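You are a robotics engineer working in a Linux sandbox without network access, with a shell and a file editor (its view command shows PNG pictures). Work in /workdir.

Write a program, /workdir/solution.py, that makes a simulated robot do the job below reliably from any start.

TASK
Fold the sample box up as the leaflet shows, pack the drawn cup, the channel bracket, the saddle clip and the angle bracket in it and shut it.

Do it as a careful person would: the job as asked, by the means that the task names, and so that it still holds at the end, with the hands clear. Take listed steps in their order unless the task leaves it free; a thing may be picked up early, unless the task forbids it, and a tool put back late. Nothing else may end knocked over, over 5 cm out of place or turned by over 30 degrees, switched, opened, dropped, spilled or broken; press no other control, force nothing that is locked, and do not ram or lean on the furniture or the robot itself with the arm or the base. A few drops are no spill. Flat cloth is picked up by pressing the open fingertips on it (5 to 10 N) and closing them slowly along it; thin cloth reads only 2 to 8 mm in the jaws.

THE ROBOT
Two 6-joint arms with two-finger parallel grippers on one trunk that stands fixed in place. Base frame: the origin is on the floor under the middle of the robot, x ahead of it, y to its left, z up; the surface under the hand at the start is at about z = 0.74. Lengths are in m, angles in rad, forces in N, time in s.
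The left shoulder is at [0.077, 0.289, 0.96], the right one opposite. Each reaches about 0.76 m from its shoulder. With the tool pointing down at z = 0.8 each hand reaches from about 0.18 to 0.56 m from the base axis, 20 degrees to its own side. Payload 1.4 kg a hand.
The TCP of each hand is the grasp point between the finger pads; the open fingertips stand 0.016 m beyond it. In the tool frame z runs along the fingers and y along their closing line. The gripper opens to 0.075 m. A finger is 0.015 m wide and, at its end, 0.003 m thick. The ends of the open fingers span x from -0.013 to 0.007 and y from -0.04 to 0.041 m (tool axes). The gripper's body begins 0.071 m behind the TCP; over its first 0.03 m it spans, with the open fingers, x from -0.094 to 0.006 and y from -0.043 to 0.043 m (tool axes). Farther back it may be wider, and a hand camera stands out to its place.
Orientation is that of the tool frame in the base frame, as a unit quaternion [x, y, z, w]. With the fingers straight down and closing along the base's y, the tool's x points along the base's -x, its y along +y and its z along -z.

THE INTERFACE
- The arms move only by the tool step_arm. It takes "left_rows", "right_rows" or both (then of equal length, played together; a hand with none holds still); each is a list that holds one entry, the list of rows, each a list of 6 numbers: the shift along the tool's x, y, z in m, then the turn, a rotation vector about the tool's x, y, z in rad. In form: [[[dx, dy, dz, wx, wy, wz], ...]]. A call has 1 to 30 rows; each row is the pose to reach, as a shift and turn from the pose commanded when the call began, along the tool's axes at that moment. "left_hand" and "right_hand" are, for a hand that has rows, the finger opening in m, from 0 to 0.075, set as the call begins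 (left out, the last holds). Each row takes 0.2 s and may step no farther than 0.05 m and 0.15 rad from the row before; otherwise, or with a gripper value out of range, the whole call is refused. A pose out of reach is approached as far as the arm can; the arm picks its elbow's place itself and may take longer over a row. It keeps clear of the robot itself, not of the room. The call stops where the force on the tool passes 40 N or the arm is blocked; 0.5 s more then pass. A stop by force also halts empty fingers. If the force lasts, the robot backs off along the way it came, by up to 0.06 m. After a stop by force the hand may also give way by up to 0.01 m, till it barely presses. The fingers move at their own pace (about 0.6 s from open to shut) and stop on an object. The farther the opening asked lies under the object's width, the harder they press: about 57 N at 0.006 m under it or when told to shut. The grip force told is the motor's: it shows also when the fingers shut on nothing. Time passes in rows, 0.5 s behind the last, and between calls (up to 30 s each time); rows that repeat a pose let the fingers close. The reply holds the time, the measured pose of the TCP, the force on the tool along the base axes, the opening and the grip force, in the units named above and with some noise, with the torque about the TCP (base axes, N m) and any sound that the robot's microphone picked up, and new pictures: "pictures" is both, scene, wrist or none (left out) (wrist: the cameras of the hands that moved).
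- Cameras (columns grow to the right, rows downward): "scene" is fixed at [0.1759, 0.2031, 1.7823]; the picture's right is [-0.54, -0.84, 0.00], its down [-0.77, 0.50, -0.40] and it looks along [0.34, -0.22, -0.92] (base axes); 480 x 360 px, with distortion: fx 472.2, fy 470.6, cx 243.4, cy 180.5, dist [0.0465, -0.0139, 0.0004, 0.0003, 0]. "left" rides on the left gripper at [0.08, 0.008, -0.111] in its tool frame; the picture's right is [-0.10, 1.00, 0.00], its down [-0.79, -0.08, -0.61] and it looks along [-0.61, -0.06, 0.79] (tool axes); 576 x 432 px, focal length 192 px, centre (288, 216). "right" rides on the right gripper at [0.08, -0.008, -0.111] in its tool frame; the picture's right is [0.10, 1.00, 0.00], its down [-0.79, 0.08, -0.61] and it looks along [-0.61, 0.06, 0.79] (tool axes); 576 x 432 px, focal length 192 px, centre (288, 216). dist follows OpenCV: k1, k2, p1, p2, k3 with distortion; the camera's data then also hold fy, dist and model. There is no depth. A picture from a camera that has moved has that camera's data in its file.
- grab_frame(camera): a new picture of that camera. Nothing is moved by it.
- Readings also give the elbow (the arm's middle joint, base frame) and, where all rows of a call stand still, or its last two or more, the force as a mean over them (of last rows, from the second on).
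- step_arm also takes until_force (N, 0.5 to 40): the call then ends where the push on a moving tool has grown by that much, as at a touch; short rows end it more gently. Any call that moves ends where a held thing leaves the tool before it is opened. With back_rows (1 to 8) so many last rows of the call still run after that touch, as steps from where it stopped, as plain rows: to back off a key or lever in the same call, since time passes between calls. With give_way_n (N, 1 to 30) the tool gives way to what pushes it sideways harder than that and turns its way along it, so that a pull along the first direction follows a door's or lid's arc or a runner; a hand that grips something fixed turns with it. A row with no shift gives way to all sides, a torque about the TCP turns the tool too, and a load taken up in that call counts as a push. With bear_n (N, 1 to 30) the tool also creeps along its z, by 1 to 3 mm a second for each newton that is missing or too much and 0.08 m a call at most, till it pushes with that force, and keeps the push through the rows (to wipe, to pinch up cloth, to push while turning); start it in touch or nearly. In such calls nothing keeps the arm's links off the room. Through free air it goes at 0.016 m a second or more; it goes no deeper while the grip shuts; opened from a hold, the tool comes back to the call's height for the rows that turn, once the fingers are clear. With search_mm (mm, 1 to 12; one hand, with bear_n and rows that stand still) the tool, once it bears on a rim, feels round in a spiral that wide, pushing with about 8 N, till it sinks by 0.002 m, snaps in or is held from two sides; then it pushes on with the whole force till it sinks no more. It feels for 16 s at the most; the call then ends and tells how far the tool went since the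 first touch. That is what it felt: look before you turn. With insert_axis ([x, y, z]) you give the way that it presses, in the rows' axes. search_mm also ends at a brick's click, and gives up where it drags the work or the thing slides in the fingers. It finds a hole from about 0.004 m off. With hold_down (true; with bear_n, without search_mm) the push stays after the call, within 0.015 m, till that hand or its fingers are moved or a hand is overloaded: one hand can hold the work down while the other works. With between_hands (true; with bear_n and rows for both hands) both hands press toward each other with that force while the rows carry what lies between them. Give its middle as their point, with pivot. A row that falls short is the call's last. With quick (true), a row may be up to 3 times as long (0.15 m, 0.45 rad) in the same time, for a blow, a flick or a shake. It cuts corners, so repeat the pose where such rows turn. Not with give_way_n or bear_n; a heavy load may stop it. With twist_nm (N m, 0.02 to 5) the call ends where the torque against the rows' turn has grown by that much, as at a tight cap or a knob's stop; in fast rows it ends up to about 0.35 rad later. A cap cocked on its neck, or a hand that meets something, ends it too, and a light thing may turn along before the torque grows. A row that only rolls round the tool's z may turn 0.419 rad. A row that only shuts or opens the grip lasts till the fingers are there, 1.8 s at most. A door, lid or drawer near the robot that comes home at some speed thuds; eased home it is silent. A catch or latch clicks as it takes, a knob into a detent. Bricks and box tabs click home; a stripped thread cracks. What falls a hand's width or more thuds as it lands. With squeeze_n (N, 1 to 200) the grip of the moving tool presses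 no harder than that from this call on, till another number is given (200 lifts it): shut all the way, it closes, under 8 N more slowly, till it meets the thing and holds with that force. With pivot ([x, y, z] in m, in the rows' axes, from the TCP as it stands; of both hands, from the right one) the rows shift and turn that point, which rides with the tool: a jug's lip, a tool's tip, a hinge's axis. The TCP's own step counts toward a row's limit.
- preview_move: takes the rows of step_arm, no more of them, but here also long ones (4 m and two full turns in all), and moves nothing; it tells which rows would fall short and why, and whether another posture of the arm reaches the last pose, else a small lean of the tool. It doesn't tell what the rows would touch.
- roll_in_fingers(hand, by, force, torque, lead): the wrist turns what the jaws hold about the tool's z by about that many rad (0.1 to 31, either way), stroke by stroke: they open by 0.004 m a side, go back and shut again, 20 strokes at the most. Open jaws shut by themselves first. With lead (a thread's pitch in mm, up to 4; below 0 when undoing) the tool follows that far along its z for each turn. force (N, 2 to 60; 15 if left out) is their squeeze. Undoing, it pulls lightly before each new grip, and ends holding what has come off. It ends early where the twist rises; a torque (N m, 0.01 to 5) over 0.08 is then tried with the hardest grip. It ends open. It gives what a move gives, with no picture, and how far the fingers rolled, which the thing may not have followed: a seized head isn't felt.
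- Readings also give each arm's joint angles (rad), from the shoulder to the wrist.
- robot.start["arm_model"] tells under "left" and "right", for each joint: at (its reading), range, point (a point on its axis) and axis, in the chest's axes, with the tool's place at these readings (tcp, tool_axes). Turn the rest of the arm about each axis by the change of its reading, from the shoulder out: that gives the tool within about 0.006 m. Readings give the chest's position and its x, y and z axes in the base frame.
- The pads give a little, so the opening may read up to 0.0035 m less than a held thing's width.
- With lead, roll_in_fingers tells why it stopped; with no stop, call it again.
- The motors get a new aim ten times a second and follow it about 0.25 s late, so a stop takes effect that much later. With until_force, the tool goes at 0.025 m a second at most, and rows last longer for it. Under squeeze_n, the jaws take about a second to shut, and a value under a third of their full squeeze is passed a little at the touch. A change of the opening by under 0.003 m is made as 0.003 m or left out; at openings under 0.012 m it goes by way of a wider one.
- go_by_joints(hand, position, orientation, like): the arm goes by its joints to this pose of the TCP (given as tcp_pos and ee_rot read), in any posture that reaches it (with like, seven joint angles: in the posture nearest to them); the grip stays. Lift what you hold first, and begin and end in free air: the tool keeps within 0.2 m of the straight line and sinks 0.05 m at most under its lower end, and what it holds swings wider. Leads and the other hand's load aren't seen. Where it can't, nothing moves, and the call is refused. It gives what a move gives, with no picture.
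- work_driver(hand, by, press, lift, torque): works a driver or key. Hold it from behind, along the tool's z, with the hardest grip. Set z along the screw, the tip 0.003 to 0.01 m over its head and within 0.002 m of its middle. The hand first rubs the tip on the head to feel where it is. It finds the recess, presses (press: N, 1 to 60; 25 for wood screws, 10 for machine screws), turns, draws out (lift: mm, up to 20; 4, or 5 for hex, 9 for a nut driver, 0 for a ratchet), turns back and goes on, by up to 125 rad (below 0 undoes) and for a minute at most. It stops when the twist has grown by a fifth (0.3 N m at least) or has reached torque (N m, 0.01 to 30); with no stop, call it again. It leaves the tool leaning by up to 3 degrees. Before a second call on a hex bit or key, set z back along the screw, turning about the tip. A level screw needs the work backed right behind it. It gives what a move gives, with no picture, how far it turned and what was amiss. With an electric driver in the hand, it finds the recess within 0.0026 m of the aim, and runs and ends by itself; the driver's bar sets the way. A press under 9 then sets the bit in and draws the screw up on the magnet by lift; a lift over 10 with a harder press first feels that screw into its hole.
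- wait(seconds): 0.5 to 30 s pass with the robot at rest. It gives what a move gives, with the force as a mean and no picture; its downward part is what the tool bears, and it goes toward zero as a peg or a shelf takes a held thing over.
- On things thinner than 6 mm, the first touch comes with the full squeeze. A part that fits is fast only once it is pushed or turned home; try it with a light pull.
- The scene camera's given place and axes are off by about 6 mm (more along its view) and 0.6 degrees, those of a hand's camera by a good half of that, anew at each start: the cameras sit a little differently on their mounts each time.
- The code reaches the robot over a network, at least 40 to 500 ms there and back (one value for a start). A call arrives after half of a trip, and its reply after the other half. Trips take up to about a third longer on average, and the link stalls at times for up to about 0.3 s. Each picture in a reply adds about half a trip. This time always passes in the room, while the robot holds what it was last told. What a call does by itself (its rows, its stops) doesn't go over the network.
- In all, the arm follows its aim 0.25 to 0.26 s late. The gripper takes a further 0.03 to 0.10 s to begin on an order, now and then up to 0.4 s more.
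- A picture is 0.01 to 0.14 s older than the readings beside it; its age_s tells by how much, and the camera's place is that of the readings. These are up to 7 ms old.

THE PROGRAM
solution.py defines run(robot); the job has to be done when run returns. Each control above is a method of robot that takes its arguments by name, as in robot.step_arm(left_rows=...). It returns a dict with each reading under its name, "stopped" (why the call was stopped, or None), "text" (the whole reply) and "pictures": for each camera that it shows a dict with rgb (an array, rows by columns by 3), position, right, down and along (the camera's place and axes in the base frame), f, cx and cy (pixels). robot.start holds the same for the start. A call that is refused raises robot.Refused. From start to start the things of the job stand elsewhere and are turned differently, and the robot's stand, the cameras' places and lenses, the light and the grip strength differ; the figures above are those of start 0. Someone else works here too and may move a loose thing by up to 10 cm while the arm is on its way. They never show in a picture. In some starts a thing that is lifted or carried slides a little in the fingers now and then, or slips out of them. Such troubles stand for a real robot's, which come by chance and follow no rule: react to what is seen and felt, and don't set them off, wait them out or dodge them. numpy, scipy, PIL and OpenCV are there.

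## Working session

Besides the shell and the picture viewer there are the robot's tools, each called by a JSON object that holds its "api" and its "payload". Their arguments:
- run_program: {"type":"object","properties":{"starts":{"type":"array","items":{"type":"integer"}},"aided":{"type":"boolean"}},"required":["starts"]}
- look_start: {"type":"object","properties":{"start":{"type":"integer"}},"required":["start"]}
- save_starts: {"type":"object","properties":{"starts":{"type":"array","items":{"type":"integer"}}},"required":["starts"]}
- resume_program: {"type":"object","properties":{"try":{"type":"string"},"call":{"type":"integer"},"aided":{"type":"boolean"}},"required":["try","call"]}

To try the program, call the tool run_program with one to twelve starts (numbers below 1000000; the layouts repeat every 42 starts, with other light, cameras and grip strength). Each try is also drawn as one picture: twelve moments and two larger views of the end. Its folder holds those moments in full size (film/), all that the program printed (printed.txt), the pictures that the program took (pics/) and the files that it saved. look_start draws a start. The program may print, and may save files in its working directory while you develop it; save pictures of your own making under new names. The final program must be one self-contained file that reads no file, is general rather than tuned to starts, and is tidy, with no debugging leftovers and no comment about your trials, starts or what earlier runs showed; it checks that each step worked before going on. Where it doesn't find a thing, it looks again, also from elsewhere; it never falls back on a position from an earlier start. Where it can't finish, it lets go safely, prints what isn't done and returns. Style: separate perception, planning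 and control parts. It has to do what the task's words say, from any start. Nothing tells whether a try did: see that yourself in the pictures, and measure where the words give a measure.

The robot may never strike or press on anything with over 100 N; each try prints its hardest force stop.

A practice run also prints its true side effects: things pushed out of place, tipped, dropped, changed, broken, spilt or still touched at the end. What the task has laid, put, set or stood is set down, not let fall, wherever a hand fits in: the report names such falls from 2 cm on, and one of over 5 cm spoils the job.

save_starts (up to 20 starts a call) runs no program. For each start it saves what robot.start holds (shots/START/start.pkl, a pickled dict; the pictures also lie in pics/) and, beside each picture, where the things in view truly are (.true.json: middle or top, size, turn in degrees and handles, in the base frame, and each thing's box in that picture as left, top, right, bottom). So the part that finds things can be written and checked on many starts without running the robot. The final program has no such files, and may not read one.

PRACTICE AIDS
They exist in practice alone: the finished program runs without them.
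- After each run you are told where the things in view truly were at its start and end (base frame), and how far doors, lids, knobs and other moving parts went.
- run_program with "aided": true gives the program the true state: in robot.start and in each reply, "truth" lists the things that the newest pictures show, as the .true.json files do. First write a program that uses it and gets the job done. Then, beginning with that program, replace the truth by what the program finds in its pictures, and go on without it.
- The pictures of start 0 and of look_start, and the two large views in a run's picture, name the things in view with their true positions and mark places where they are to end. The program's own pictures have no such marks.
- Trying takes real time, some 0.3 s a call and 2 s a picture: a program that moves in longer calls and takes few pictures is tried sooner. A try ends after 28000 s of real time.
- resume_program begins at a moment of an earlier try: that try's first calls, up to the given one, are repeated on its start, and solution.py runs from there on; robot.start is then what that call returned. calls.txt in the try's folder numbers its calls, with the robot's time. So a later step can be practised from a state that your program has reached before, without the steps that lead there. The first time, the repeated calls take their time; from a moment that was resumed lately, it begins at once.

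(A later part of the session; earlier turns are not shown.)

View /workdir/tmp/in071.png

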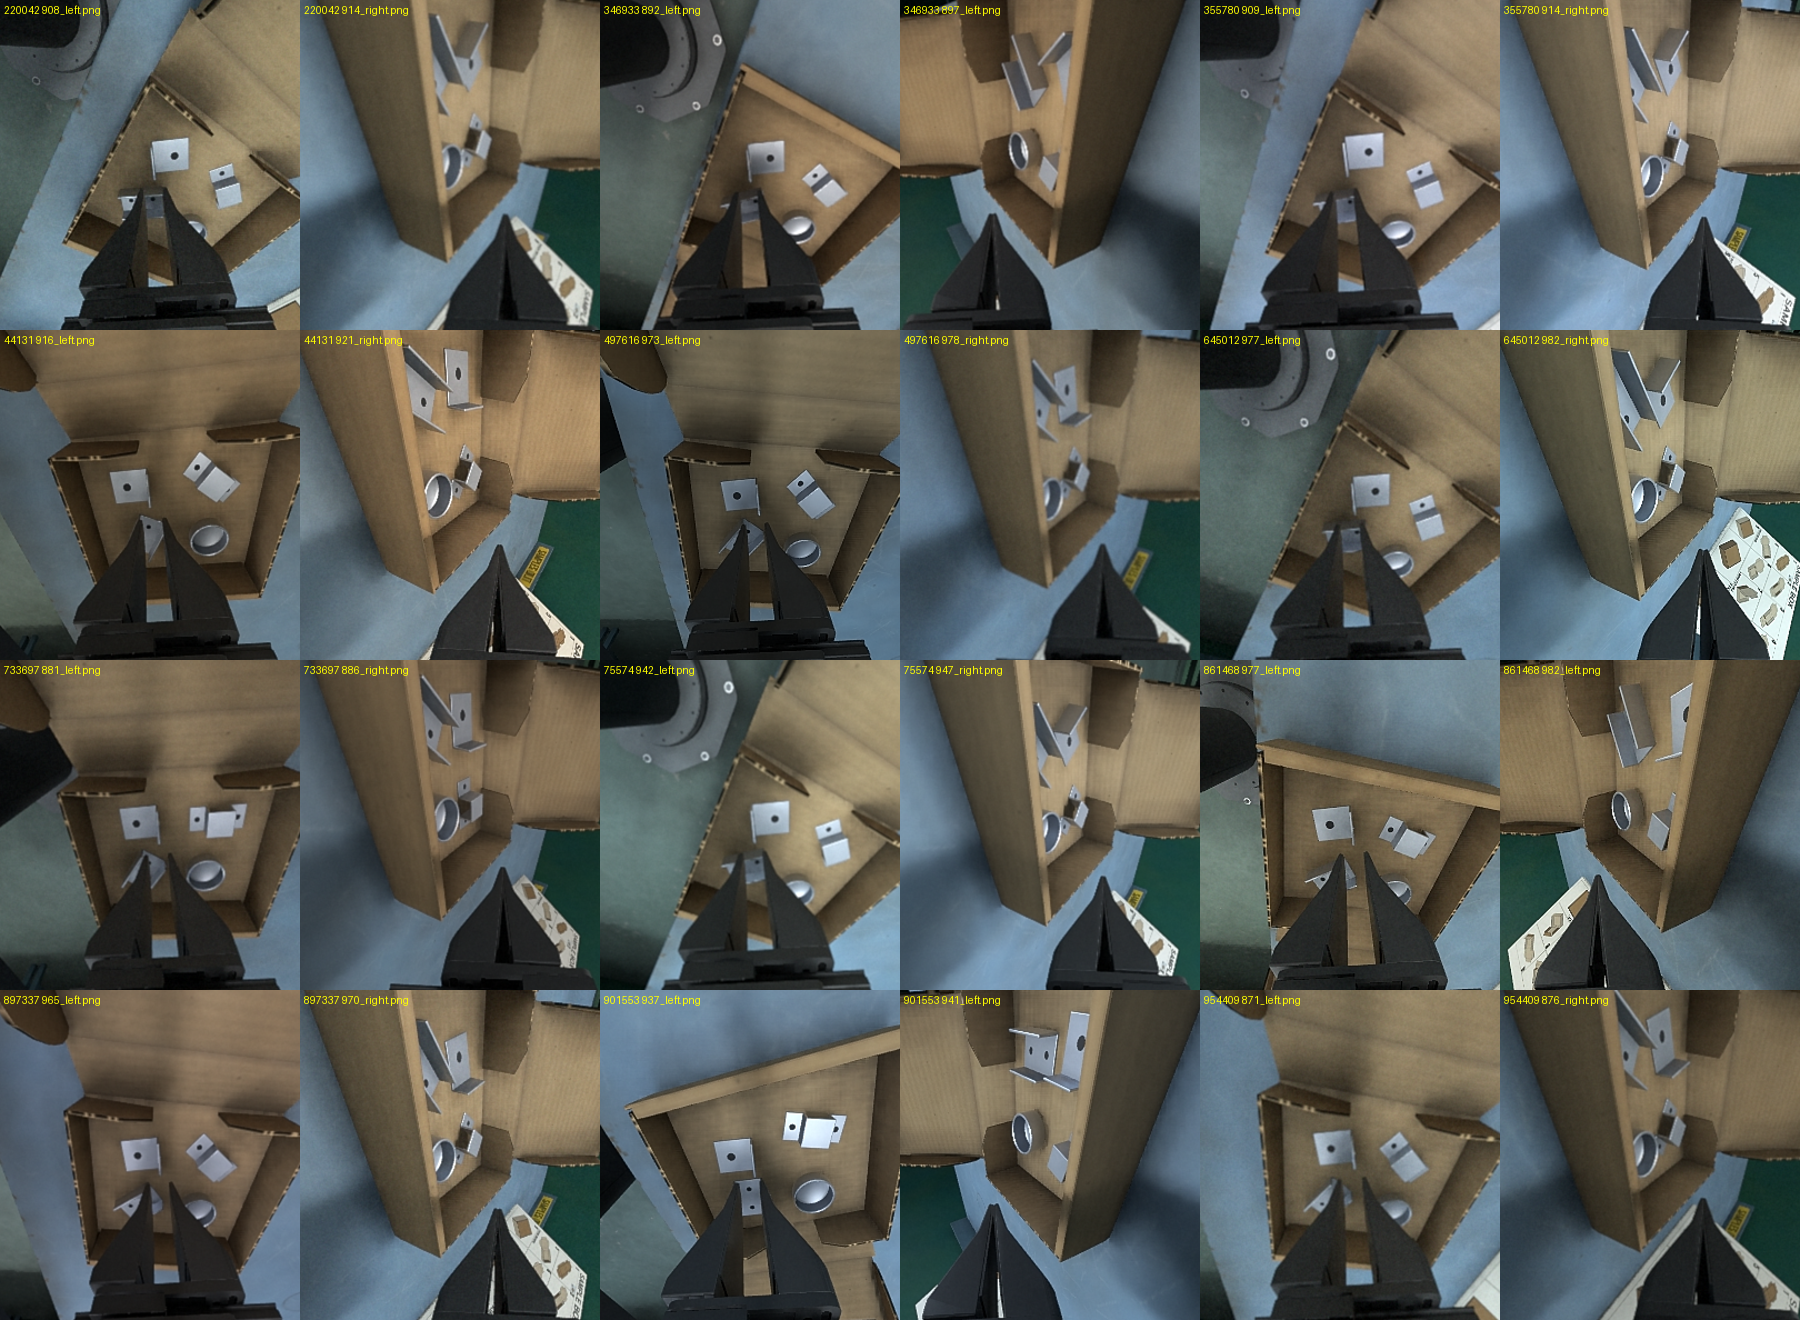

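View /workdir/tmp/shut071.png

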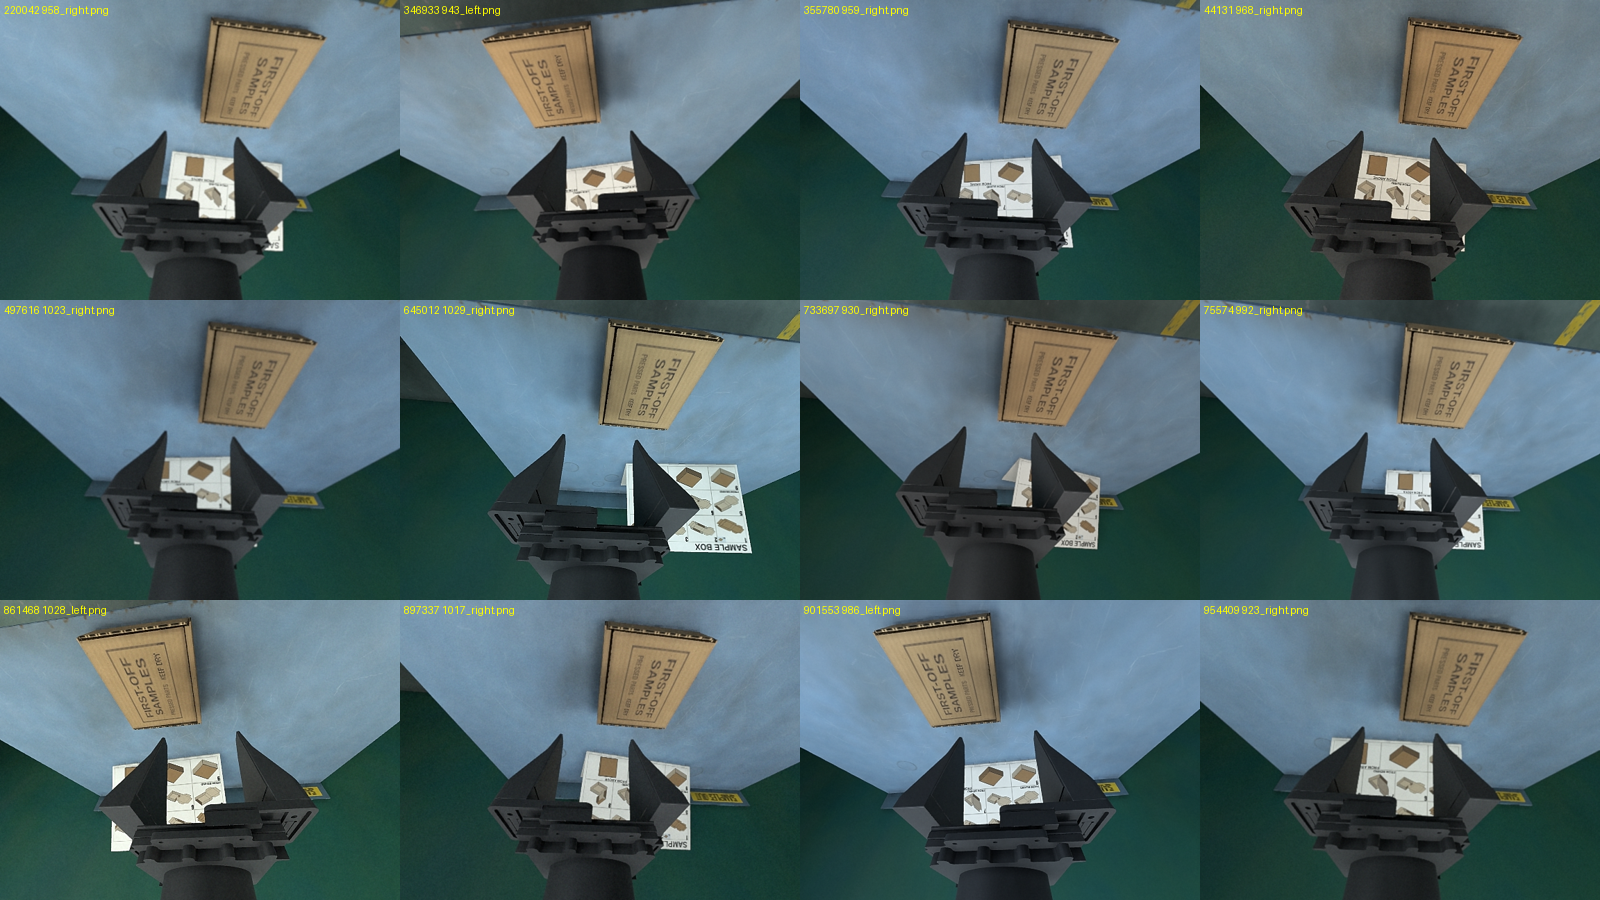

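```bash
cd /workdir; ls tmp/*leaf* dev/*leaf* 2>/dev/null; python3 - <<'P'
import cv2,numpy as np,glob
f=sorted(glob.glob('/workdir/runs/071_start861468/film/11_*'))[0]
im=cv2.imread(f); src=np.float32([(292+53,16),(497+53,102),(422+53,210),(260+53,135)])
cv2.imwrite('/workdir/tmp/leaf_now.png',cv2.warpPerspective(im,cv2.getPerspectiveTransform(src,np.float32([(0,0),(1200,0),(1200,850),(0,850)])),(1200,850),flags=cv2.INTER_CUBIC))
P
```

```text
(no output)
```

View /workdir/tmp/leaf_now.png

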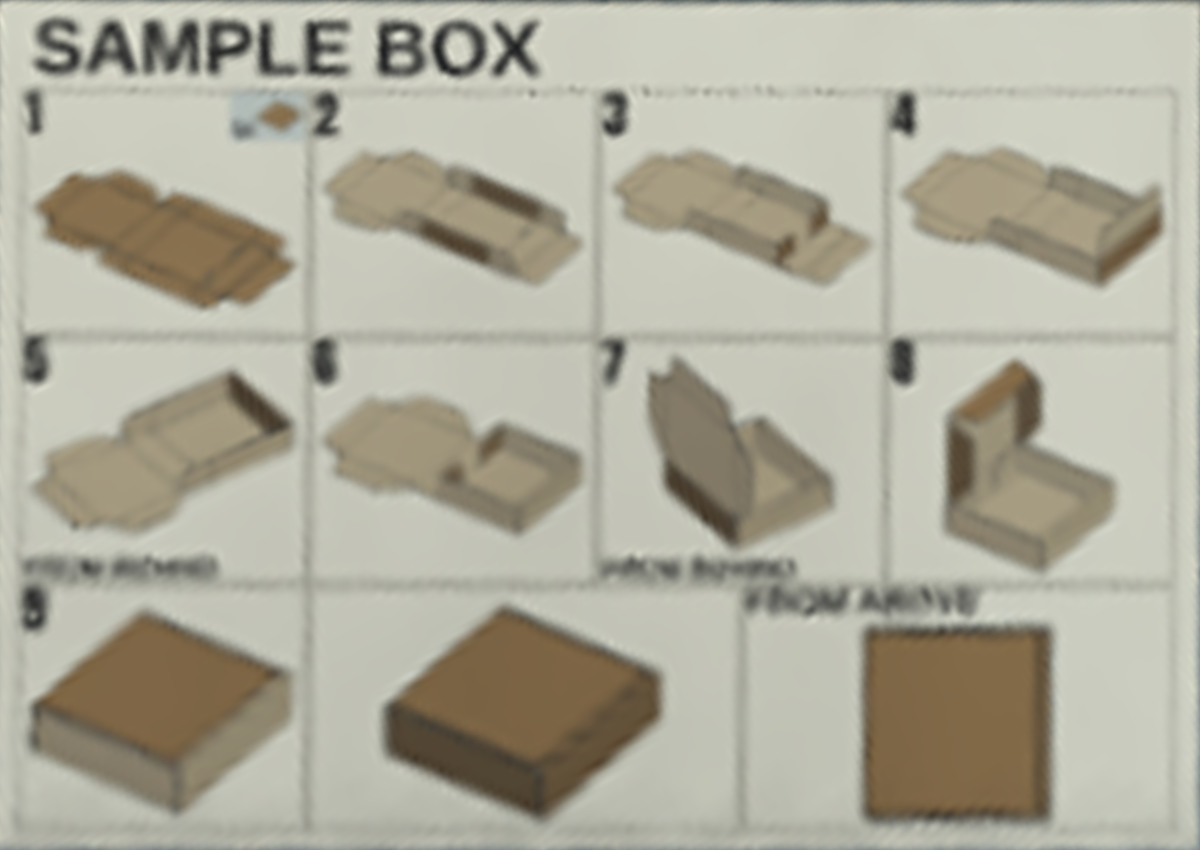

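{"api": "run_program", "payload": {"starts": [159980,515870,649752,343528,528229,752533,144542,794069,347370,22242,302476,565936], "aided": false}}

```text
start 159980: the program ran to its end; ended at 1897 s after 1002 calls; force stops 1, the hardest at 40 N; side effects: none; picture: runs/072_start159980/film.png
truly, at the start (base frame, m): sample box middle [0.429, 0.057, 0.741], turned -13.0 degrees; drawn cup middle [0.417, -0.284, 0.749], turned 143.0 degrees; sample box inside top [0.429, 0.059, 0.743], turned -13.0 degrees; channel bracket middle [0.587, -0.12, 0.749], turned -112.0 degrees; saddle clip middle [0.307, 0.404, 0.749], turned 146.0 degrees; angle bracket middle [0.569, 0.498, 0.749], turned 109.0 degrees; sample box left back ear middle [0.344, 0.187, 0.741], turned to 0.0 degrees (shut 90.0, open 0.0); sample box left lid wing middle [0.379, 0.288, 0.741], turned to 0.0 degrees (shut 90.0, open 0.0); sample box left front ear middle [0.295, -0.021, 0.741], turned to -0.0 degrees (shut 90.0, open 0.0); sample box left side middle [0.32, 0.083, 0.741], turned to 0.0 degrees (shut 90.0, open 0.0); sample box back wall middle [0.454, 0.162, 0.741], turned to -0.0 degrees (shut 90.0, open 0.0); sample box lid middle [0.477, 0.261, 0.741], turned to 0.0 degrees (shut 90.0, open 0.0); sample box wall top middle [0.398, -0.075, 0.741], turned to -0.0 degrees (shut 90.0, open 0.0); sample box front wall middle [0.404, -0.047, 0.741], turned to -0.0 degrees (shut 90.0, open 0.0); sample box inner wall middle [0.391, -0.103, 0.741], turned to -0.0 degrees (shut 90.0, open 0.0); sample box lid flap middle [0.499, 0.356, 0.741], turned to 0.0 degrees (shut 90.0, open 0.0)
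truly, at the end (base frame, m): sample box middle [0.392, -0.025, 0.741], turned 0.0 degrees; channel bracket middle [0.36, -0.046, 0.752], turned -52.0 degrees; sample box wall top middle [0.392, -0.103, 0.792], turned to 92.1 degrees (shut 90.0, open 0.0); sample box front wall middle [0.392, -0.107, 0.767], turned to 89.4 degrees (shut 90.0, open 0.0); sample box inner wall middle [0.392, -0.099, 0.767], turned to 87.1 degrees (shut 90.0, open 0.0); sample box lid flap middle [0.392, -0.096, 0.765], turned to 87.1 degrees (shut 90.0, open 0.0); sample box left back ear middle [0.333, 0.053, 0.767], turned to 89.6 degrees (shut 90.0, open 0.0); sample box back wall middle [0.391, 0.057, 0.767], turned to 89.4 degrees (shut 90.0, open 0.0); sample box left side middle [0.305, -0.025, 0.767], turned to 89.5 degrees (shut 90.0, open 0.0); sample box left lid wing middle [0.31, -0.022, 0.77], turned to 90.3 degrees (shut 90.0, open 0.0); sample box lid middle [0.392, -0.019, 0.789], turned to 92.9 degrees (shut 90.0, open 0.0)
truly, parts that move: sample box left back ear turns from 90 (shut) to 0 (open) degrees: 0 at the start, -33.7 to 161.1 on the way, 89.6 at the end; sample box left lid wing turns from 90 (shut) to 0 (open) degrees: 0 at the start, 0 to 171.2 on the way, 90.3 at the end; sample box left front ear turns from 90 (shut) to 0 (open) degrees: -0 at the start, -33.7 to 152 on the way, 89.6 at the end; sample box left side turns from 90 (shut) to 0 (open) degrees: 0 at the start, 0 to 148.2 on the way, 89.5 at the end; sample box back wall turns from 90 (shut) to 0 (open) degrees: -0 at the start, -1.4 to 90.5 on the way, 89.4 at the end; sample box lid turns from 90 (shut) to 0 (open) degrees: 0 at the start, -1.3 to 92.9 on the way, 92.9 at the end;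 sample box wall top turns from 90 (shut) to 0 (open) degrees: -0 at the start, -0.1 to 98.3 on the way, 92.1 at the end; sample box front wall turns from 90 (shut) to 0 (open) degrees: -0 at the start, -0.2 to 90.6 on the way, 89.4 at the end
Trying to fold the wings and the flap: stopped in row 3 (left hand): the force on the tool passed its limit at 40 N (the readings are from after the stop); the commanded pose is now the measured one
The box is folded, packed and shut.

start 515870: the program ran to its end; ended at 1729 s after 1004 calls; force stops 1, the hardest at 40 N; side effects: none; picture: runs/072_start515870/film.png
truly, at the start (base frame, m): sample box middle [0.497, -0.02, 0.741], turned -5.0 degrees; drawn cup middle [0.75, -0.249, 0.749], turned 161.0 degrees; sample box inside top [0.497, -0.018, 0.743], turned -5.0 degrees; channel bracket middle [0.559, -0.299, 0.749], turned -158.0 degrees; saddle clip middle [0.648, 0.365, 0.749], turned 42.0 degrees; angle bracket middle [0.416, 0.321, 0.749], turned 168.0 degrees; sample box lid flap middle [0.522, 0.286, 0.741], turned to 0.0 degrees (shut 90.0, open 0.0); sample box left lid wing middle [0.413, 0.2, 0.741], turned to 0.0 degrees (shut 90.0, open 0.0); sample box inner wall middle [0.484, -0.184, 0.741], turned to -0.0 degrees (shut 90.0, open 0.0); sample box lid middle [0.514, 0.188, 0.741], turned to 0.0 degrees (shut 90.0, open 0.0)
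truly, at the end (base frame, m): sample box middle [0.388, -0.032, 0.741], turned 0.0 degrees; channel bracket middle [0.355, -0.055, 0.752], turned 143.0 degrees; sample box wall top middle [0.387, -0.11, 0.792], turned to 93.8 degrees (shut 90.0, open 0.0); sample box front wall middle [0.387, -0.113, 0.767], turned to 89.5 degrees (shut 90.0, open 0.0); sample box inner wall middle [0.387, -0.106, 0.767], turned to 85.4 degrees (shut 90.0, open 0.0); sample box lid flap middle [0.387, -0.102, 0.768], turned to 86.4 degrees (shut 90.0, open 0.0); sample box left back ear middle [0.33, 0.046, 0.767], turned to 91.0 degrees (shut 90.0, open 0.0); sample box back wall middle [0.388, 0.051, 0.767], turned to 87.7 degrees (shut 90.0, open 0.0); sample box left side middle [0.301, -0.031, 0.767], turned to 89.8 degrees (shut 90.0, open 0.0); sample box left lid wing middle [0.306, -0.027, 0.771], turned to 90.5 degrees (shut 90.0, open 0.0); sample box lid middle [0.388, -0.025, 0.791], turned to 93.4 degrees (shut 90.0, open 0.0)
truly, parts that move: sample box lid flap turns from 90 (shut) to 0 (open) degrees: 0 at the start, 0 to 113.5 on the way, 86.4 at the end; sample box left lid wing turns from 90 (shut) to 0 (open) degrees: 0 at the start, 0 to 168.5 on the way, 90.5 at the end; sample box inner wall turns from 90 (shut) to 0 (open) degrees: -0 at the start, -0.4 to 111 on the way, 85.4 at the end; sample box lid turns from 90 (shut) to 0 (open) degrees: 0 at the start, -1.1 to 93.4 on the way, 93.4 at the end; sample box left back ear turns from 90 (shut) to 0 (open) degrees: 0 at the start, -36.7 to 163 on the way, 91 at the end; sample box back wall turns from 90 (shut) to 0 (open) degrees: -0 at the start, -1 to 90.5 on the way, 87.7 at the end; sample box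 right lid wing turns from 90 (shut) to 0 (open) degrees: 0 at the start, 0 to 167.8 on the way, 98.2 at the end; sample box left front ear turns from 90 (shut) to 0 (open) degrees: -0 at the start, -36.8 to 153.3 on the way, 89.6 at the end
Trying to roll and lock the front wall: stopped in row 12 (right hand): the force on the tool passed its limit at 40 N (the readings are from after the stop); the commanded pose is now the measured one
The box is folded, packed and shut.

start 649752: the program ran to its end; ended at 1526 s after 937 calls; force stops 0; side effects: none; picture: runs/072_start649752/film.png
truly, at the start (base frame, m): sample box middle [0.503, 0.117, 0.741], turned -180.0 degrees; drawn cup middle [0.37, -0.236, 0.749], turned -26.0 degrees; sample box inside top [0.503, 0.115, 0.743], turned -180.0 degrees; channel bracket middle [0.561, -0.33, 0.749], turned 167.0 degrees; saddle clip middle [0.315, 0.312, 0.749], turned -105.0 degrees; angle bracket middle [0.468, 0.432, 0.749], turned 115.0 degrees; sample box right lid wing middle [0.402, -0.096, 0.741], turned to 0.0 degrees (shut 90.0, open 0.0); sample box right back ear middle [0.391, 0.01, 0.741], turned to 0.0 degrees (shut 90.0, open 0.0); sample box right front ear middle [0.391, 0.224, 0.741], turned to -0.0 degrees (shut 90.0, open 0.0); sample box right side middle [0.391, 0.116, 0.741], turned to 0.0 degrees (shut 90.0, open 0.0); sample box lid middle [0.503, -0.093, 0.741], turned to 0.0 degrees (shut 90.0, open 0.0); sample box back wall middle [0.503, 0.009, 0.741], turned to -0.0 degrees (shut 90.0, open 0.0); sample box lid flap middle [0.503, -0.19, 0.741], turned to 0.0 degrees (shut 90.0, open 0.0); sample box front wall middle [0.503, 0.224, 0.741], turned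 to -0.0 degrees (shut 90.0, open 0.0); sample box wall top middle [0.503, 0.253, 0.741], turned to -0.0 degrees (shut 90.0, open 0.0); sample box inner wall middle [0.503, 0.281, 0.741], turned to -0.0 degrees (shut 90.0, open 0.0)
truly, at the end (base frame, m): sample box middle [0.386, 0.021, 0.741], turned -179.0 degrees; sample box inside top [0.386, 0.019, 0.743], turned -179.0 degrees; sample box wall top middle [0.385, 0.099, 0.792], turned to 92.7 degrees (shut 90.0, open 0.0); sample box front wall middle [0.385, 0.103, 0.767], turned to 89.5 degrees (shut 90.0, open 0.0); sample box inner wall middle [0.385, 0.095, 0.767], turned to 86.5 degrees (shut 90.0, open 0.0); sample box lid flap middle [0.385, 0.091, 0.769], turned to 86.5 degrees (shut 90.0, open 0.0); sample box right back ear middle [0.329, -0.058, 0.767], turned to 90.0 degrees (shut 90.0, open 0.0); sample box back wall middle [0.387, -0.062, 0.767], turned to 87.6 degrees (shut 90.0, open 0.0); sample box right side middle [0.299, 0.02, 0.767], turned to 89.6 degrees (shut 90.0, open 0.0); sample box right lid wing middle [0.304, 0.016, 0.772], turned to 90.7 degrees (shut 90.0, open 0.0); sample box lid middle [0.386, 0.014, 0.791], turned to 93.3 degrees (shut 90.0, open 0.0)
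truly, parts that move: sample box right lid wing turns from 90 (shut) to 0 (open) degrees: 0 at the start, 0 to 167 on the way, 90.7 at the end; sample box right back ear turns from 90 (shut) to 0 (open) degrees: 0 at the start, -37.8 to 161.8 on the way, 90 at the end; sample box right front ear turns from 90 (shut) to 0 (open) degrees: -0 at the start, -37.9 to 152.7 on the way, 89.6 at the end; sample box right side turns from 90 (shut) to 0 (open) degrees: 0 at the start, 0 to 149.4 on the way, 89.6 at the end; sample box lid turns from 90 (shut) to 0 (open) degrees: 0 at the start, -1.2 to 93.3 on the way, 93.3 at the end; sample box back wall turns from 90 (shut) to 0 (open) degrees: -0 at the start, -1.3 to 90.6 on the way, 87.6 at the end; sample box lid flap turns from 90 (shut) to 0 (open) degrees: 0 at the start, 0 to 116.3 on the way, 86.5 at the end; sample box front wall turns from 90 (shut) to 0 (open) degrees: -0 at the start, -0.2 to 90.6 on the way, 89.5 at the end
The box is folded, packed and shut.

start 343528: the program ran to its end; ended at 1635 s after 988 calls; force stops 1, the hardest at 40 N; side effects: none; picture: runs/072_start343528/film.png
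truly, at the start (base frame, m): sample box middle [0.448, 0.032, 0.741], turned -163.0 degrees; drawn cup middle [0.322, -0.174, 0.749], turned 35.0 degrees; sample box inside top [0.449, 0.03, 0.743], turned -163.0 degrees; channel bracket middle [0.44, -0.405, 0.749], turned -15.0 degrees; saddle clip middle [0.635, 0.299, 0.749], turned -175.0 degrees; angle bracket middle [0.395, 0.443, 0.749], turned -74.0 degrees; sample box right front ear middle [0.31, 0.103, 0.741], turned to -0.0 degrees (shut 90.0, open 0.0); sample box right side middle [0.341, 0.0, 0.741], turned to 0.0 degrees (shut 90.0, open 0.0); sample box right back ear middle [0.371, -0.102, 0.741], turned to 0.0 degrees (shut 90.0, open 0.0); sample box wall top middle [0.41, 0.162, 0.741], turned to -0.0 degrees (shut 90.0, open 0.0); sample box front wall middle [0.418, 0.135, 0.741], turned to -0.0 degrees (shut 90.0, open 0.0); sample box inner wall middle [0.402, 0.19, 0.741], turned to -0.0 degrees (shut 90.0, open 0.0); sample box right lid wing middle [0.411, -0.201, 0.741], turned to 0.0 degrees (shut 90.0, open 0.0); sample box back wall middle [0.479, -0.071, 0.741], turned to -0.0 degrees (shut 90.0, open 0.0); sample box left front ear middle [0.525, 0.167, 0.741], turned to -0.0 degrees (shut 90.0, open 0.0); sample box lid middle [0.508, -0.169, 0.741], turned to 0.0 degrees (shut 90.0, open 0.0)
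truly, at the end (base frame, m): sample box middle [0.383, 0.028, 0.741], turned -179.0 degrees; sample box inside top [0.383, 0.027, 0.743], turned -179.0 degrees; sample box wall top middle [0.382, 0.107, 0.792], turned to 92.8 degrees (shut 90.0, open 0.0); sample box front wall middle [0.382, 0.11, 0.767], turned to 89.5 degrees (shut 90.0, open 0.0); sample box inner wall middle [0.382, 0.103, 0.767], turned to 86.4 degrees (shut 90.0, open 0.0); sample box lid flap middle [0.382, 0.099, 0.767], turned to 85.9 degrees (shut 90.0, open 0.0); sample box back wall middle [0.385, -0.054, 0.767], turned to 87.7 degrees (shut 90.0, open 0.0); sample box right side middle [0.297, 0.027, 0.767], turned to 89.6 degrees (shut 90.0, open 0.0); sample box right lid wing middle [0.302, 0.023, 0.771], turned to 91.0 degrees (shut 90.0, open 0.0); sample box lid middle [0.383, 0.021, 0.79], turned to 93.8 degrees (shut 90.0, open 0.0)
truly, parts that move: sample box right front ear turns from 90 (shut) to 0 (open) degrees: -0 at the start, -36.4 to 152.1 on the way, 89.6 at the end; sample box right side turns from 90 (shut) to 0 (open) degrees: 0 at the start, 0 to 148.8 on the way, 89.6 at the end; sample box right back ear turns from 90 (shut) to 0 (open) degrees: 0 at the start, -36.4 to 161.2 on the way, 90 at the end; sample box wall top turns from 90 (shut) to 0 (open) degrees: -0 at the start, -0.5 to 97.8 on the way, 92.8 at the end; sample box front wall turns from 90 (shut) to 0 (open) degrees: -0 at the start, -0.2 to 90.6 on the way, 89.5 at the end; sample box inner wall turns from 90 (shut) to 0 (open) degrees: -0 at the start, -0 to 110.7 on the way, 86.4 at the end; sample box right lid wing turns from 90 (shut) to 0 (open) degrees: 0 at the start, 0 to 167.9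 on the way, 91 at the end; sample box back wall turns from 90 (shut) to 0 (open) degrees: -0 at the start, -1 to 90.6 on the way, 87.7 at the end
Trying to roll and lock the front wall: stopped in row 12 (left hand): the force on the tool passed its limit at 40 N (the readings are from after the stop); the commanded pose is now the measured one
The box is folded, packed and shut.

start 528229: the program ran to its end; ended at 1698 s after 1001 calls; force stops 0; side effects: none; picture: runs/072_start528229/film.png
truly, at the start (base frame, m): sample box middle [0.497, 0.041, 0.741], turned 13.0 degrees; drawn cup middle [0.347, -0.312, 0.749], turned 88.0 degrees; sample box inside top [0.497, 0.043, 0.743], turned 13.0 degrees; channel bracket middle [0.292, 0.073, 0.749], turned -42.0 degrees; saddle clip middle [0.282, 0.434, 0.749], turned 80.0 degrees; angle bracket middle [0.284, 0.32, 0.749], turned 102.0 degrees; sample box lid flap middle [0.427, 0.34, 0.741], turned to 0.0 degrees (shut 90.0, open 0.0); sample box left lid wing middle [0.349, 0.225, 0.741], turned to 0.0 degrees (shut 90.0, open 0.0); sample box lid middle [0.449, 0.245, 0.741], turned to 0.0 degrees (shut 90.0, open 0.0); sample box right lid wing middle [0.547, 0.272, 0.741], turned to 0.0 degrees (shut 90.0, open 0.0); sample box left back ear middle [0.363, 0.12, 0.741], turned to 0.0 degrees (shut 90.0, open 0.0); sample box back wall middle [0.472, 0.146, 0.741], turned to -0.0 degrees (shut 90.0, open 0.0); sample box left front ear middle [0.412, -0.089, 0.741], turned to -0.0 degrees (shut 90.0, open 0.0); sample box left side middle [0.388, 0.016, 0.741], turned to 0.0 degrees (shut 90.0, open 0.0); sample box right back ear middle [0.581, 0.171, 0.741], turned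 to 0.0 degrees (shut 90.0, open 0.0); sample box front wall middle [0.521, -0.063, 0.741], turned to -0.0 degrees (shut 90.0, open 0.0)
truly, at the end (base frame, m): sample box middle [0.39, -0.022, 0.741], turned 0.0 degrees; sample box inside top [0.39, -0.021, 0.743], turned 0.0 degrees; angle bracket middle [0.356, -0.04, 0.752], turned 146.0 degrees; sample box wall top middle [0.389, -0.101, 0.792], turned to 93.3 degrees (shut 90.0, open 0.0); sample box front wall middle [0.389, -0.104, 0.767], turned to 89.5 degrees (shut 90.0, open 0.0); sample box inner wall middle [0.39, -0.097, 0.767], turned to 85.8 degrees (shut 90.0, open 0.0); sample box lid flap middle [0.39, -0.093, 0.769], turned to 86.3 degrees (shut 90.0, open 0.0); sample box left back ear middle [0.332, 0.056, 0.767], turned to 90.0 degrees (shut 90.0, open 0.0); sample box back wall middle [0.391, 0.06, 0.767], turned to 87.6 degrees (shut 90.0, open 0.0); sample box left side middle [0.303, -0.022, 0.767], turned to 89.7 degrees (shut 90.0, open 0.0); sample box left lid wing middle [0.308, -0.018, 0.771], turned to 90.7 degrees (shut 90.0, open 0.0); sample box lid middle [0.39, -0.015, 0.791], turned to 93.4 degrees (shut 90.0, open 0.0)
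truly, parts that move: sample box lid flap turns from 90 (shut) to 0 (open) degrees: 0 at the start, 0 to 113.9 on the way, 86.3 at the end; sample box left lid wing turns from 90 (shut) to 0 (open) degrees: 0 at the start, 0 to 166.5 on the way, 90.7 at the end; sample box lid turns from 90 (shut) to 0 (open) degrees: 0 at the start, -1.4 to 93.4 on the way, 93.4 at the end; sample box right lid wing turns from 90 (shut) to 0 (open) degrees: 0 at the start, 0 to 171.8 on the way, 99.3 at the end; sample box left back ear turns from 90 (shut) to 0 (open) degrees: 0 at the start, -32.7 to 161.5 on the way, 90 at the end; sample box back wall turns from 90 (shut) to 0 (open) degrees: -0 at the start, -1.5 to 90.6 on the way, 87.6 at the end; sample box left front ear turns from 90 (shut) to 0 (open) degrees: -0 at the start, -32.7 to 151.9 on the way, 89.6 at the end; sample box left side turns from 90 (shut) to 0 (open) degrees: 0 at the start, 0 to 148 on the way, 89.7 at the end
Trying to fold up the sides: stopped in row 1 (right hand): the arm was blocked; the commanded pose is now the measured one
The box is folded, packed and shut.

start 752533: the program ran to its end; ended at 2009 s after 1026 calls; force stops 0; side effects: none; picture: runs/072_start752533/film.png
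truly, at the start (base frame, m): sample box middle [0.457, 0.129, 0.741], turned 160.0 degrees; drawn cup middle [0.448, -0.347, 0.749], turned 71.0 degrees; sample box inside top [0.457, 0.128, 0.743], turned 160.0 degrees; channel bracket middle [0.316, -0.353, 0.749], turned -85.0 degrees; saddle clip middle [0.285, 0.274, 0.749], turned 44.0 degrees; angle bracket middle [0.283, 0.378, 0.749], turned -16.0 degrees; sample box right lid wing middle [0.288, -0.035, 0.741], turned to 0.0 degrees (shut 90.0, open 0.0); sample box lid middle [0.385, -0.067, 0.741], turned to 0.0 degrees (shut 90.0, open 0.0); sample box lid flap middle [0.351, -0.158, 0.741], turned to 0.0 degrees (shut 90.0, open 0.0); sample box right side middle [0.352, 0.168, 0.741], turned to 0.0 degrees (shut 90.0, open 0.0); sample box right back ear middle [0.315, 0.068, 0.741], turned to 0.0 degrees (shut 90.0, open 0.0); sample box back wall middle [0.42, 0.029, 0.741], turned to -0.0 degrees (shut 90.0, open 0.0); sample box right front ear middle [0.389, 0.269, 0.741], turned to -0.0 degrees (shut 90.0, open 0.0); sample box left lid wing middle [0.479, -0.105, 0.741], turned to 0.0 degrees (shut 90.0, open 0.0); sample box front wall middle [0.494, 0.23, 0.741], turned to -0.0 degrees (shut 90.0, open 0.0); sample box wall top middle [0.504, 0.257, 0.741], turned to -0.0 degrees (shut 90.0, open 0.0)
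truly, at the end (base frame, m): sample box middle [0.375, 0.025, 0.741], turned -178.0 degrees; sample box inside top [0.375, 0.023, 0.743], turned -178.0 degrees; sample box wall top middle [0.372, 0.103, 0.792], turned to 93.7 degrees (shut 90.0, open 0.0); sample box front wall middle [0.372, 0.107, 0.767], turned to 89.5 degrees (shut 90.0, open 0.0); sample box inner wall middle [0.372, 0.099, 0.767], turned to 85.4 degrees (shut 90.0, open 0.0); sample box lid flap middle [0.372, 0.095, 0.768], turned to 86.0 degrees (shut 90.0, open 0.0); sample box back wall middle [0.378, -0.058, 0.767], turned to 87.7 degrees (shut 90.0, open 0.0); sample box right side middle [0.288, 0.022, 0.767], turned to 89.7 degrees (shut 90.0, open 0.0); sample box right lid wing middle [0.293, 0.018, 0.771], turned to 90.7 degrees (shut 90.0, open 0.0); sample box lid middle [0.375, 0.018, 0.791], turned to 93.7 degrees (shut 90.0, open 0.0)
truly, parts that move: sample box right lid wing turns from 90 (shut) to 0 (open) degrees: 0 at the start, 0 to 168 on the way, 90.7 at the end; sample box lid turns from 90 (shut) to 0 (open) degrees: 0 at the start, -1 to 93.7 on the way, 93.7 at the end; sample box lid flap turns from 90 (shut) to 0 (open) degrees: 0 at the start, 0 to 113.9 on the way, 86 at the end; sample box right side turns from 90 (shut) to 0 (open) degrees: 0 at the start, 0 to 140.7 on the way, 89.7 at the end; sample box right back ear turns from 90 (shut) to 0 (open) degrees: 0 at the start, -12.7 to 160.2 on the way, 90 at the end; sample box back wall turns from 90 (shut) to 0 (open) degrees: -0 at the start, -1.4 to 90.6 on the way, 87.7 at the end; sample box right front ear turns from 90 (shut) to 0 (open) degrees: -0 at the start, -12.7 to 151 on the way, 89.6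 at the end; sample box left lid wing turns from 90 (shut) to 0 (open) degrees: 0 at the start, 0 to 168.3 on the way, 99 at the end
Trying to find the blank and the parts: the blank is not seen well enough
Trying to find the blank and the parts: the blank is not seen well enough
The box is folded, packed and shut.

start 144542: the program ran to its end; ended at 1866 s after 898 calls; force stops 0; side effects: none; picture: runs/072_start144542/film.png
truly, at the start (base frame, m): sample box middle [0.436, -0.017, 0.741], turned -9.0 degrees; drawn cup middle [0.485, -0.259, 0.749], turned -121.0 degrees; sample box inside top [0.436, -0.016, 0.743], turned -9.0 degrees; channel bracket middle [0.591, -0.241, 0.749], turned -2.0 degrees; saddle clip middle [0.405, 0.378, 0.749], turned 79.0 degrees; angle bracket middle [0.326, 0.326, 0.749], turned -46.0 degrees; sample box left lid wing middle [0.369, 0.208, 0.741], turned to 0.0 degrees (shut 90.0, open 0.0); sample box left back ear middle [0.342, 0.106, 0.741], turned to 0.0 degrees (shut 90.0, open 0.0); sample box lid middle [0.469, 0.189, 0.741], turned to 0.0 degrees (shut 90.0, open 0.0); sample box lid flap middle [0.484, 0.286, 0.741], turned to 0.0 degrees (shut 90.0, open 0.0); sample box back wall middle [0.453, 0.089, 0.741], turned to -0.0 degrees (shut 90.0, open 0.0); sample box left side middle [0.325, 0.0, 0.741], turned to 0.0 degrees (shut 90.0, open 0.0); sample box right lid wing middle [0.57, 0.177, 0.741], turned to 0.0 degrees (shut 90.0, open 0.0); sample box right back ear middle [0.563, 0.071, 0.741], turned to 0.0 degrees (shut 90.0, open 0.0); sample box inner wall middle [0.41, -0.18, 0.741], turned to -0.0 degrees (shut 90.0, open 0.0); sample box wall top middle [0.415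, -0.152, 0.741], turned to -0.0 degrees (shut 90.0, open 0.0)
truly, at the end (base frame, m): sample box middle [0.371, -0.047, 0.741], turned -3.0 degrees; channel bracket middle [0.339, -0.067, 0.752], turned 119.0 degrees; sample box wall top middle [0.367, -0.125, 0.792], turned to 94.3 degrees (shut 90.0, open 0.0); sample box front wall middle [0.367, -0.129, 0.767], turned to 89.5 degrees (shut 90.0, open 0.0); sample box inner wall middle [0.367, -0.121, 0.767], turned to 84.9 degrees (shut 90.0, open 0.0); sample box lid flap middle [0.367, -0.117, 0.768], turned to 86.1 degrees (shut 90.0, open 0.0); sample box left back ear middle [0.316, 0.034, 0.767], turned to 90.0 degrees (shut 90.0, open 0.0); sample box back wall middle [0.375, 0.036, 0.767], turned to 87.6 degrees (shut 90.0, open 0.0); sample box left side middle [0.284, -0.043, 0.767], turned to 89.7 degrees (shut 90.0, open 0.0); sample box left lid wing middle [0.289, -0.038, 0.771], turned to 90.5 degrees (shut 90.0, open 0.0); sample box lid middle [0.371, -0.04, 0.791], turned to 93.7 degrees (shut 90.0, open 0.0)
truly, parts that move: sample box left lid wing turns from 90 (shut) to 0 (open) degrees: 0 at the start, 0 to 167.9 on the way, 90.5 at the end; sample box left back ear turns from 90 (shut) to 0 (open) degrees: 0 at the start, -27.9 to 161.8 on the way, 90 at the end; sample box lid turns from 90 (shut) to 0 (open) degrees: 0 at the start, -1.2 to 93.7 on the way, 93.7 at the end; sample box lid flap turns from 90 (shut) to 0 (open) degrees: 0 at the start, 0 to 113.9 on the way, 86.1 at the end; sample box back wall turns from 90 (shut) to 0 (open) degrees: -0 at the start, -1.4 to 90.5 on the way, 87.6 at the end; sample box left side turns from 90 (shut) to 0 (open) degrees: 0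 at the start, 0 to 146.9 on the way, 89.7 at the end; sample box right lid wing turns from 90 (shut) to 0 (open) degrees: 0 at the start, 0 to 170 on the way, 99.8 at the end; sample box right back ear turns from 90 (shut) to 0 (open) degrees: 0 at the start, -71.1 to 148.2 on the way, 89.5 at the end
The box is folded, packed and shut.

start 794069: the program ran to its end; ended at 1686 s after 963 calls; force stops 2, the hardest at 40 N; side effects: none; picture: runs/072_start794069/film.png
truly, at the start (base frame, m): sample box middle [0.525, 0.058, 0.741], turned -179.0 degrees; drawn cup middle [0.375, -0.236, 0.749], turned 172.0 degrees; sample box inside top [0.525, 0.057, 0.743], turned -179.0 degrees; channel bracket middle [0.3, -0.068, 0.749], turned -173.0 degrees; saddle clip middle [0.532, 0.391, 0.749], turned -126.0 degrees; angle bracket middle [0.361, 0.381, 0.749], turned -128.0 degrees; sample box right back ear middle [0.414, -0.05, 0.741], turned to 0.0 degrees (shut 90.0, open 0.0); sample box right side middle [0.413, 0.057, 0.741], turned to 0.0 degrees (shut 90.0, open 0.0); sample box right front ear middle [0.411, 0.164, 0.741], turned to -0.0 degrees (shut 90.0, open 0.0); sample box right lid wing middle [0.426, -0.156, 0.741], turned to 0.0 degrees (shut 90.0, open 0.0); sample box inner wall middle [0.522, 0.223, 0.741], turned to -0.0 degrees (shut 90.0, open 0.0); sample box wall top middle [0.523, 0.195, 0.741], turned to -0.0 degrees (shut 90.0, open 0.0); sample box front wall middle [0.523, 0.166, 0.741], turned to -0.0 degrees (shut 90.0, open 0.0); sample box back wall middle [0.526, -0.049, 0.741], turned to -0.0 degrees (shut 90.0, open 0.0); sample box lid middle [0.528, -0.151, 0.741], turned to 0.0 degrees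 (shut 90.0, open 0.0); sample box lid flap middle [0.529, -0.248, 0.741], turned to 0.0 degrees (shut 90.0, open 0.0)
truly, at the end (base frame, m): sample box middle [0.375, 0.014, 0.741], turned 177.0 degrees; sample box inside top [0.374, 0.012, 0.743], turned 177.0 degrees; sample box wall top middle [0.378, 0.092, 0.792], turned to 91.5 degrees (shut 90.0, open 0.0); sample box front wall middle [0.378, 0.096, 0.767], turned to 89.4 degrees (shut 90.0, open 0.0); sample box inner wall middle [0.378, 0.088, 0.767], turned to 87.7 degrees (shut 90.0, open 0.0); sample box lid flap middle [0.378, 0.085, 0.765], turned to 88.1 degrees (shut 90.0, open 0.0); sample box right back ear middle [0.313, -0.062, 0.767], turned to 89.8 degrees (shut 90.0, open 0.0); sample box back wall middle [0.371, -0.068, 0.767], turned to 90.3 degrees (shut 90.0, open 0.0); sample box right side middle [0.288, 0.018, 0.767], turned to 89.5 degrees (shut 90.0, open 0.0); sample box right lid wing middle [0.293, 0.015, 0.769], turned to 90.7 degrees (shut 90.0, open 0.0); sample box lid middle [0.374, 0.009, 0.789], turned to 92.2 degrees (shut 90.0, open 0.0)
truly, parts that move: sample box right back ear turns from 90 (shut) to 0 (open) degrees: 0 at the start, -31.6 to 160.3 on the way, 89.8 at the end; sample box right side turns from 90 (shut) to 0 (open) degrees: 0 at the start, 0 to 147.7 on the way, 89.5 at the end; sample box right front ear turns from 90 (shut) to 0 (open) degrees: -0 at the start, -31.6 to 152.1 on the way, 89.6 at the end; sample box right lid wing turns from 90 (shut) to 0 (open) degrees: 0 at the start, 0 to 165.4 on the way, 90.7 at the end; sample box inner wall turns from 90 (shut) to 0 (open) degrees: -0 at the start, -0 to 110.6 on the way, 87.7 at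 the end; sample box wall top turns from 90 (shut) to 0 (open) degrees: -0 at the start, -0.2 to 98 on the way, 91.5 at the end; sample box front wall turns from 90 (shut) to 0 (open) degrees: -0 at the start, -0.2 to 90.7 on the way, 89.4 at the end; sample box back wall turns from 90 (shut) to 0 (open) degrees: -0 at the start, -1.4 to 90.6 on the way, 90.3 at the end
Trying to turn in the front ears: stopped in row 3 (right hand): the force on the tool passed its limit at 40 N (the readings are from after the stop); the commanded pose is now the measured one
Trying to turn in the front ears: stopped in row 3 (right hand): the force on the tool passed its limit at 40 N (the readings are from after the stop); the commanded pose is now the measured one
The box is folded, packed and shut.

start 347370: the program ran to its end; ended at 1661 s after 903 calls; force stops 0; side effects: none; picture: runs/072_start347370/film.png
truly, at the start (base frame, m): sample box middle [0.372, -0.032, 0.741], turned 18.0 degrees; drawn cup middle [0.376, -0.375, 0.749], turned 58.0 degrees; sample box inside top [0.371, -0.03, 0.743], turned 18.0 degrees; channel bracket middle [0.309, -0.252, 0.749], turned 13.0 degrees; saddle clip middle [0.524, 0.315, 0.749], turned 73.0 degrees; angle bracket middle [0.5, 0.2, 0.749], turned 92.0 degrees; sample box back wall middle [0.338, 0.07, 0.741], turned to -0.0 degrees (shut 90.0, open 0.0); sample box front wall middle [0.405, -0.134, 0.741], turned to -0.0 degrees (shut 90.0, open 0.0); sample box wall top middle [0.414, -0.162, 0.741], turned to -0.0 degrees (shut 90.0, open 0.0); sample box left front ear middle [0.298, -0.169, 0.741], turned to -0.0 degrees (shut 90.0, open 0.0); sample box lid middle [0.307, 0.167,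 0.741], turned to -0.0 degrees (shut 90.0, open 0.0); sample box inner wall middle [0.422, -0.189, 0.741], turned to -0.0 degrees (shut 90.0, open 0.0); sample box left back ear middle [0.232, 0.035, 0.741], turned to 0.0 degrees (shut 90.0, open 0.0); sample box left lid wing middle [0.209, 0.139, 0.741], turned to 0.0 degrees (shut 90.0, open 0.0); sample box right back ear middle [0.445, 0.104, 0.741], turned to 0.0 degrees (shut 90.0, open 0.0); sample box right lid wing middle [0.403, 0.202, 0.741], turned to 0.0 degrees (shut 90.0, open 0.0)
truly, at the end (base frame, m): sample box middle [0.384, -0.034, 0.741], turned -3.0 degrees; sample box inside top [0.384, -0.032, 0.743], turned -3.0 degrees; channel bracket middle [0.351, -0.055, 0.752], turned 118.0 degrees; sample box wall top middle [0.38, -0.112, 0.792], turned to 94.1 degrees (shut 90.0, open 0.0); sample box front wall middle [0.38, -0.115, 0.767], turned to 89.5 degrees (shut 90.0, open 0.0); sample box inner wall middle [0.38, -0.108, 0.767], turned to 85.1 degrees (shut 90.0, open 0.0); sample box lid flap middle [0.381, -0.104, 0.768], turned to 86.1 degrees (shut 90.0, open 0.0); sample box left back ear middle [0.33, 0.048, 0.767], turned to 89.9 degrees (shut 90.0, open 0.0); sample box back wall middle [0.389, 0.049, 0.767], turned to 87.6 degrees (shut 90.0, open 0.0); sample box left side middle [0.298, -0.029, 0.767], turned to 89.7 degrees (shut 90.0, open 0.0); sample box left lid wing middle [0.303, -0.025, 0.771], turned to 90.0 degrees (shut 90.0, open 0.0); sample box lid middle [0.385, -0.027, 0.791], turned to 93.7 degrees (shut 90.0, open 0.0)
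truly, parts that move: sample box back wall turns from 90 (shut) to 0 (open) degrees: -0 at the start, -1.2 to 90.5 on the way, 87.6 at the end; sample box front wall turns from 90 (shut) to 0 (open) degrees: -0 at the start, -0.2 to 90.8 on the way, 89.5 at the end; sample box wall top turns from 90 (shut) to 0 (open) degrees: -0 at the start, -0.2 to 98.2 on the way, 94.1 at the end; sample box left front ear turns from 90 (shut) to 0 (open) degrees: -0 at the start, -61.6 to 150.9 on the way, 89.6 at the end; sample box lid turns from 90 (shut) to 0 (open) degrees: -0 at the start, -1.3 to 93.7 on the way, 93.7 at the end; sample box inner wall turns from 90 (shut) to 0 (open) degrees: -0 at the start, -1 to 110.9 on the way, 85.1 at the end; sample box left back ear turns from 90 (shut) to 0 (open) degrees: 0 at the start, -61.6 to 162.3 on the way, 89.9 at the end; sample box left lid wing turns from 90 (shut) to 0 (open) degrees: 0 at the start, 0 to 167 on the way, 90 at the end
The box is folded, packed and shut.

start 22242: the program ran to its end; ended at 1781 s after 992 calls; force stops 0; side effects: none; picture: runs/072_start22242/film.png
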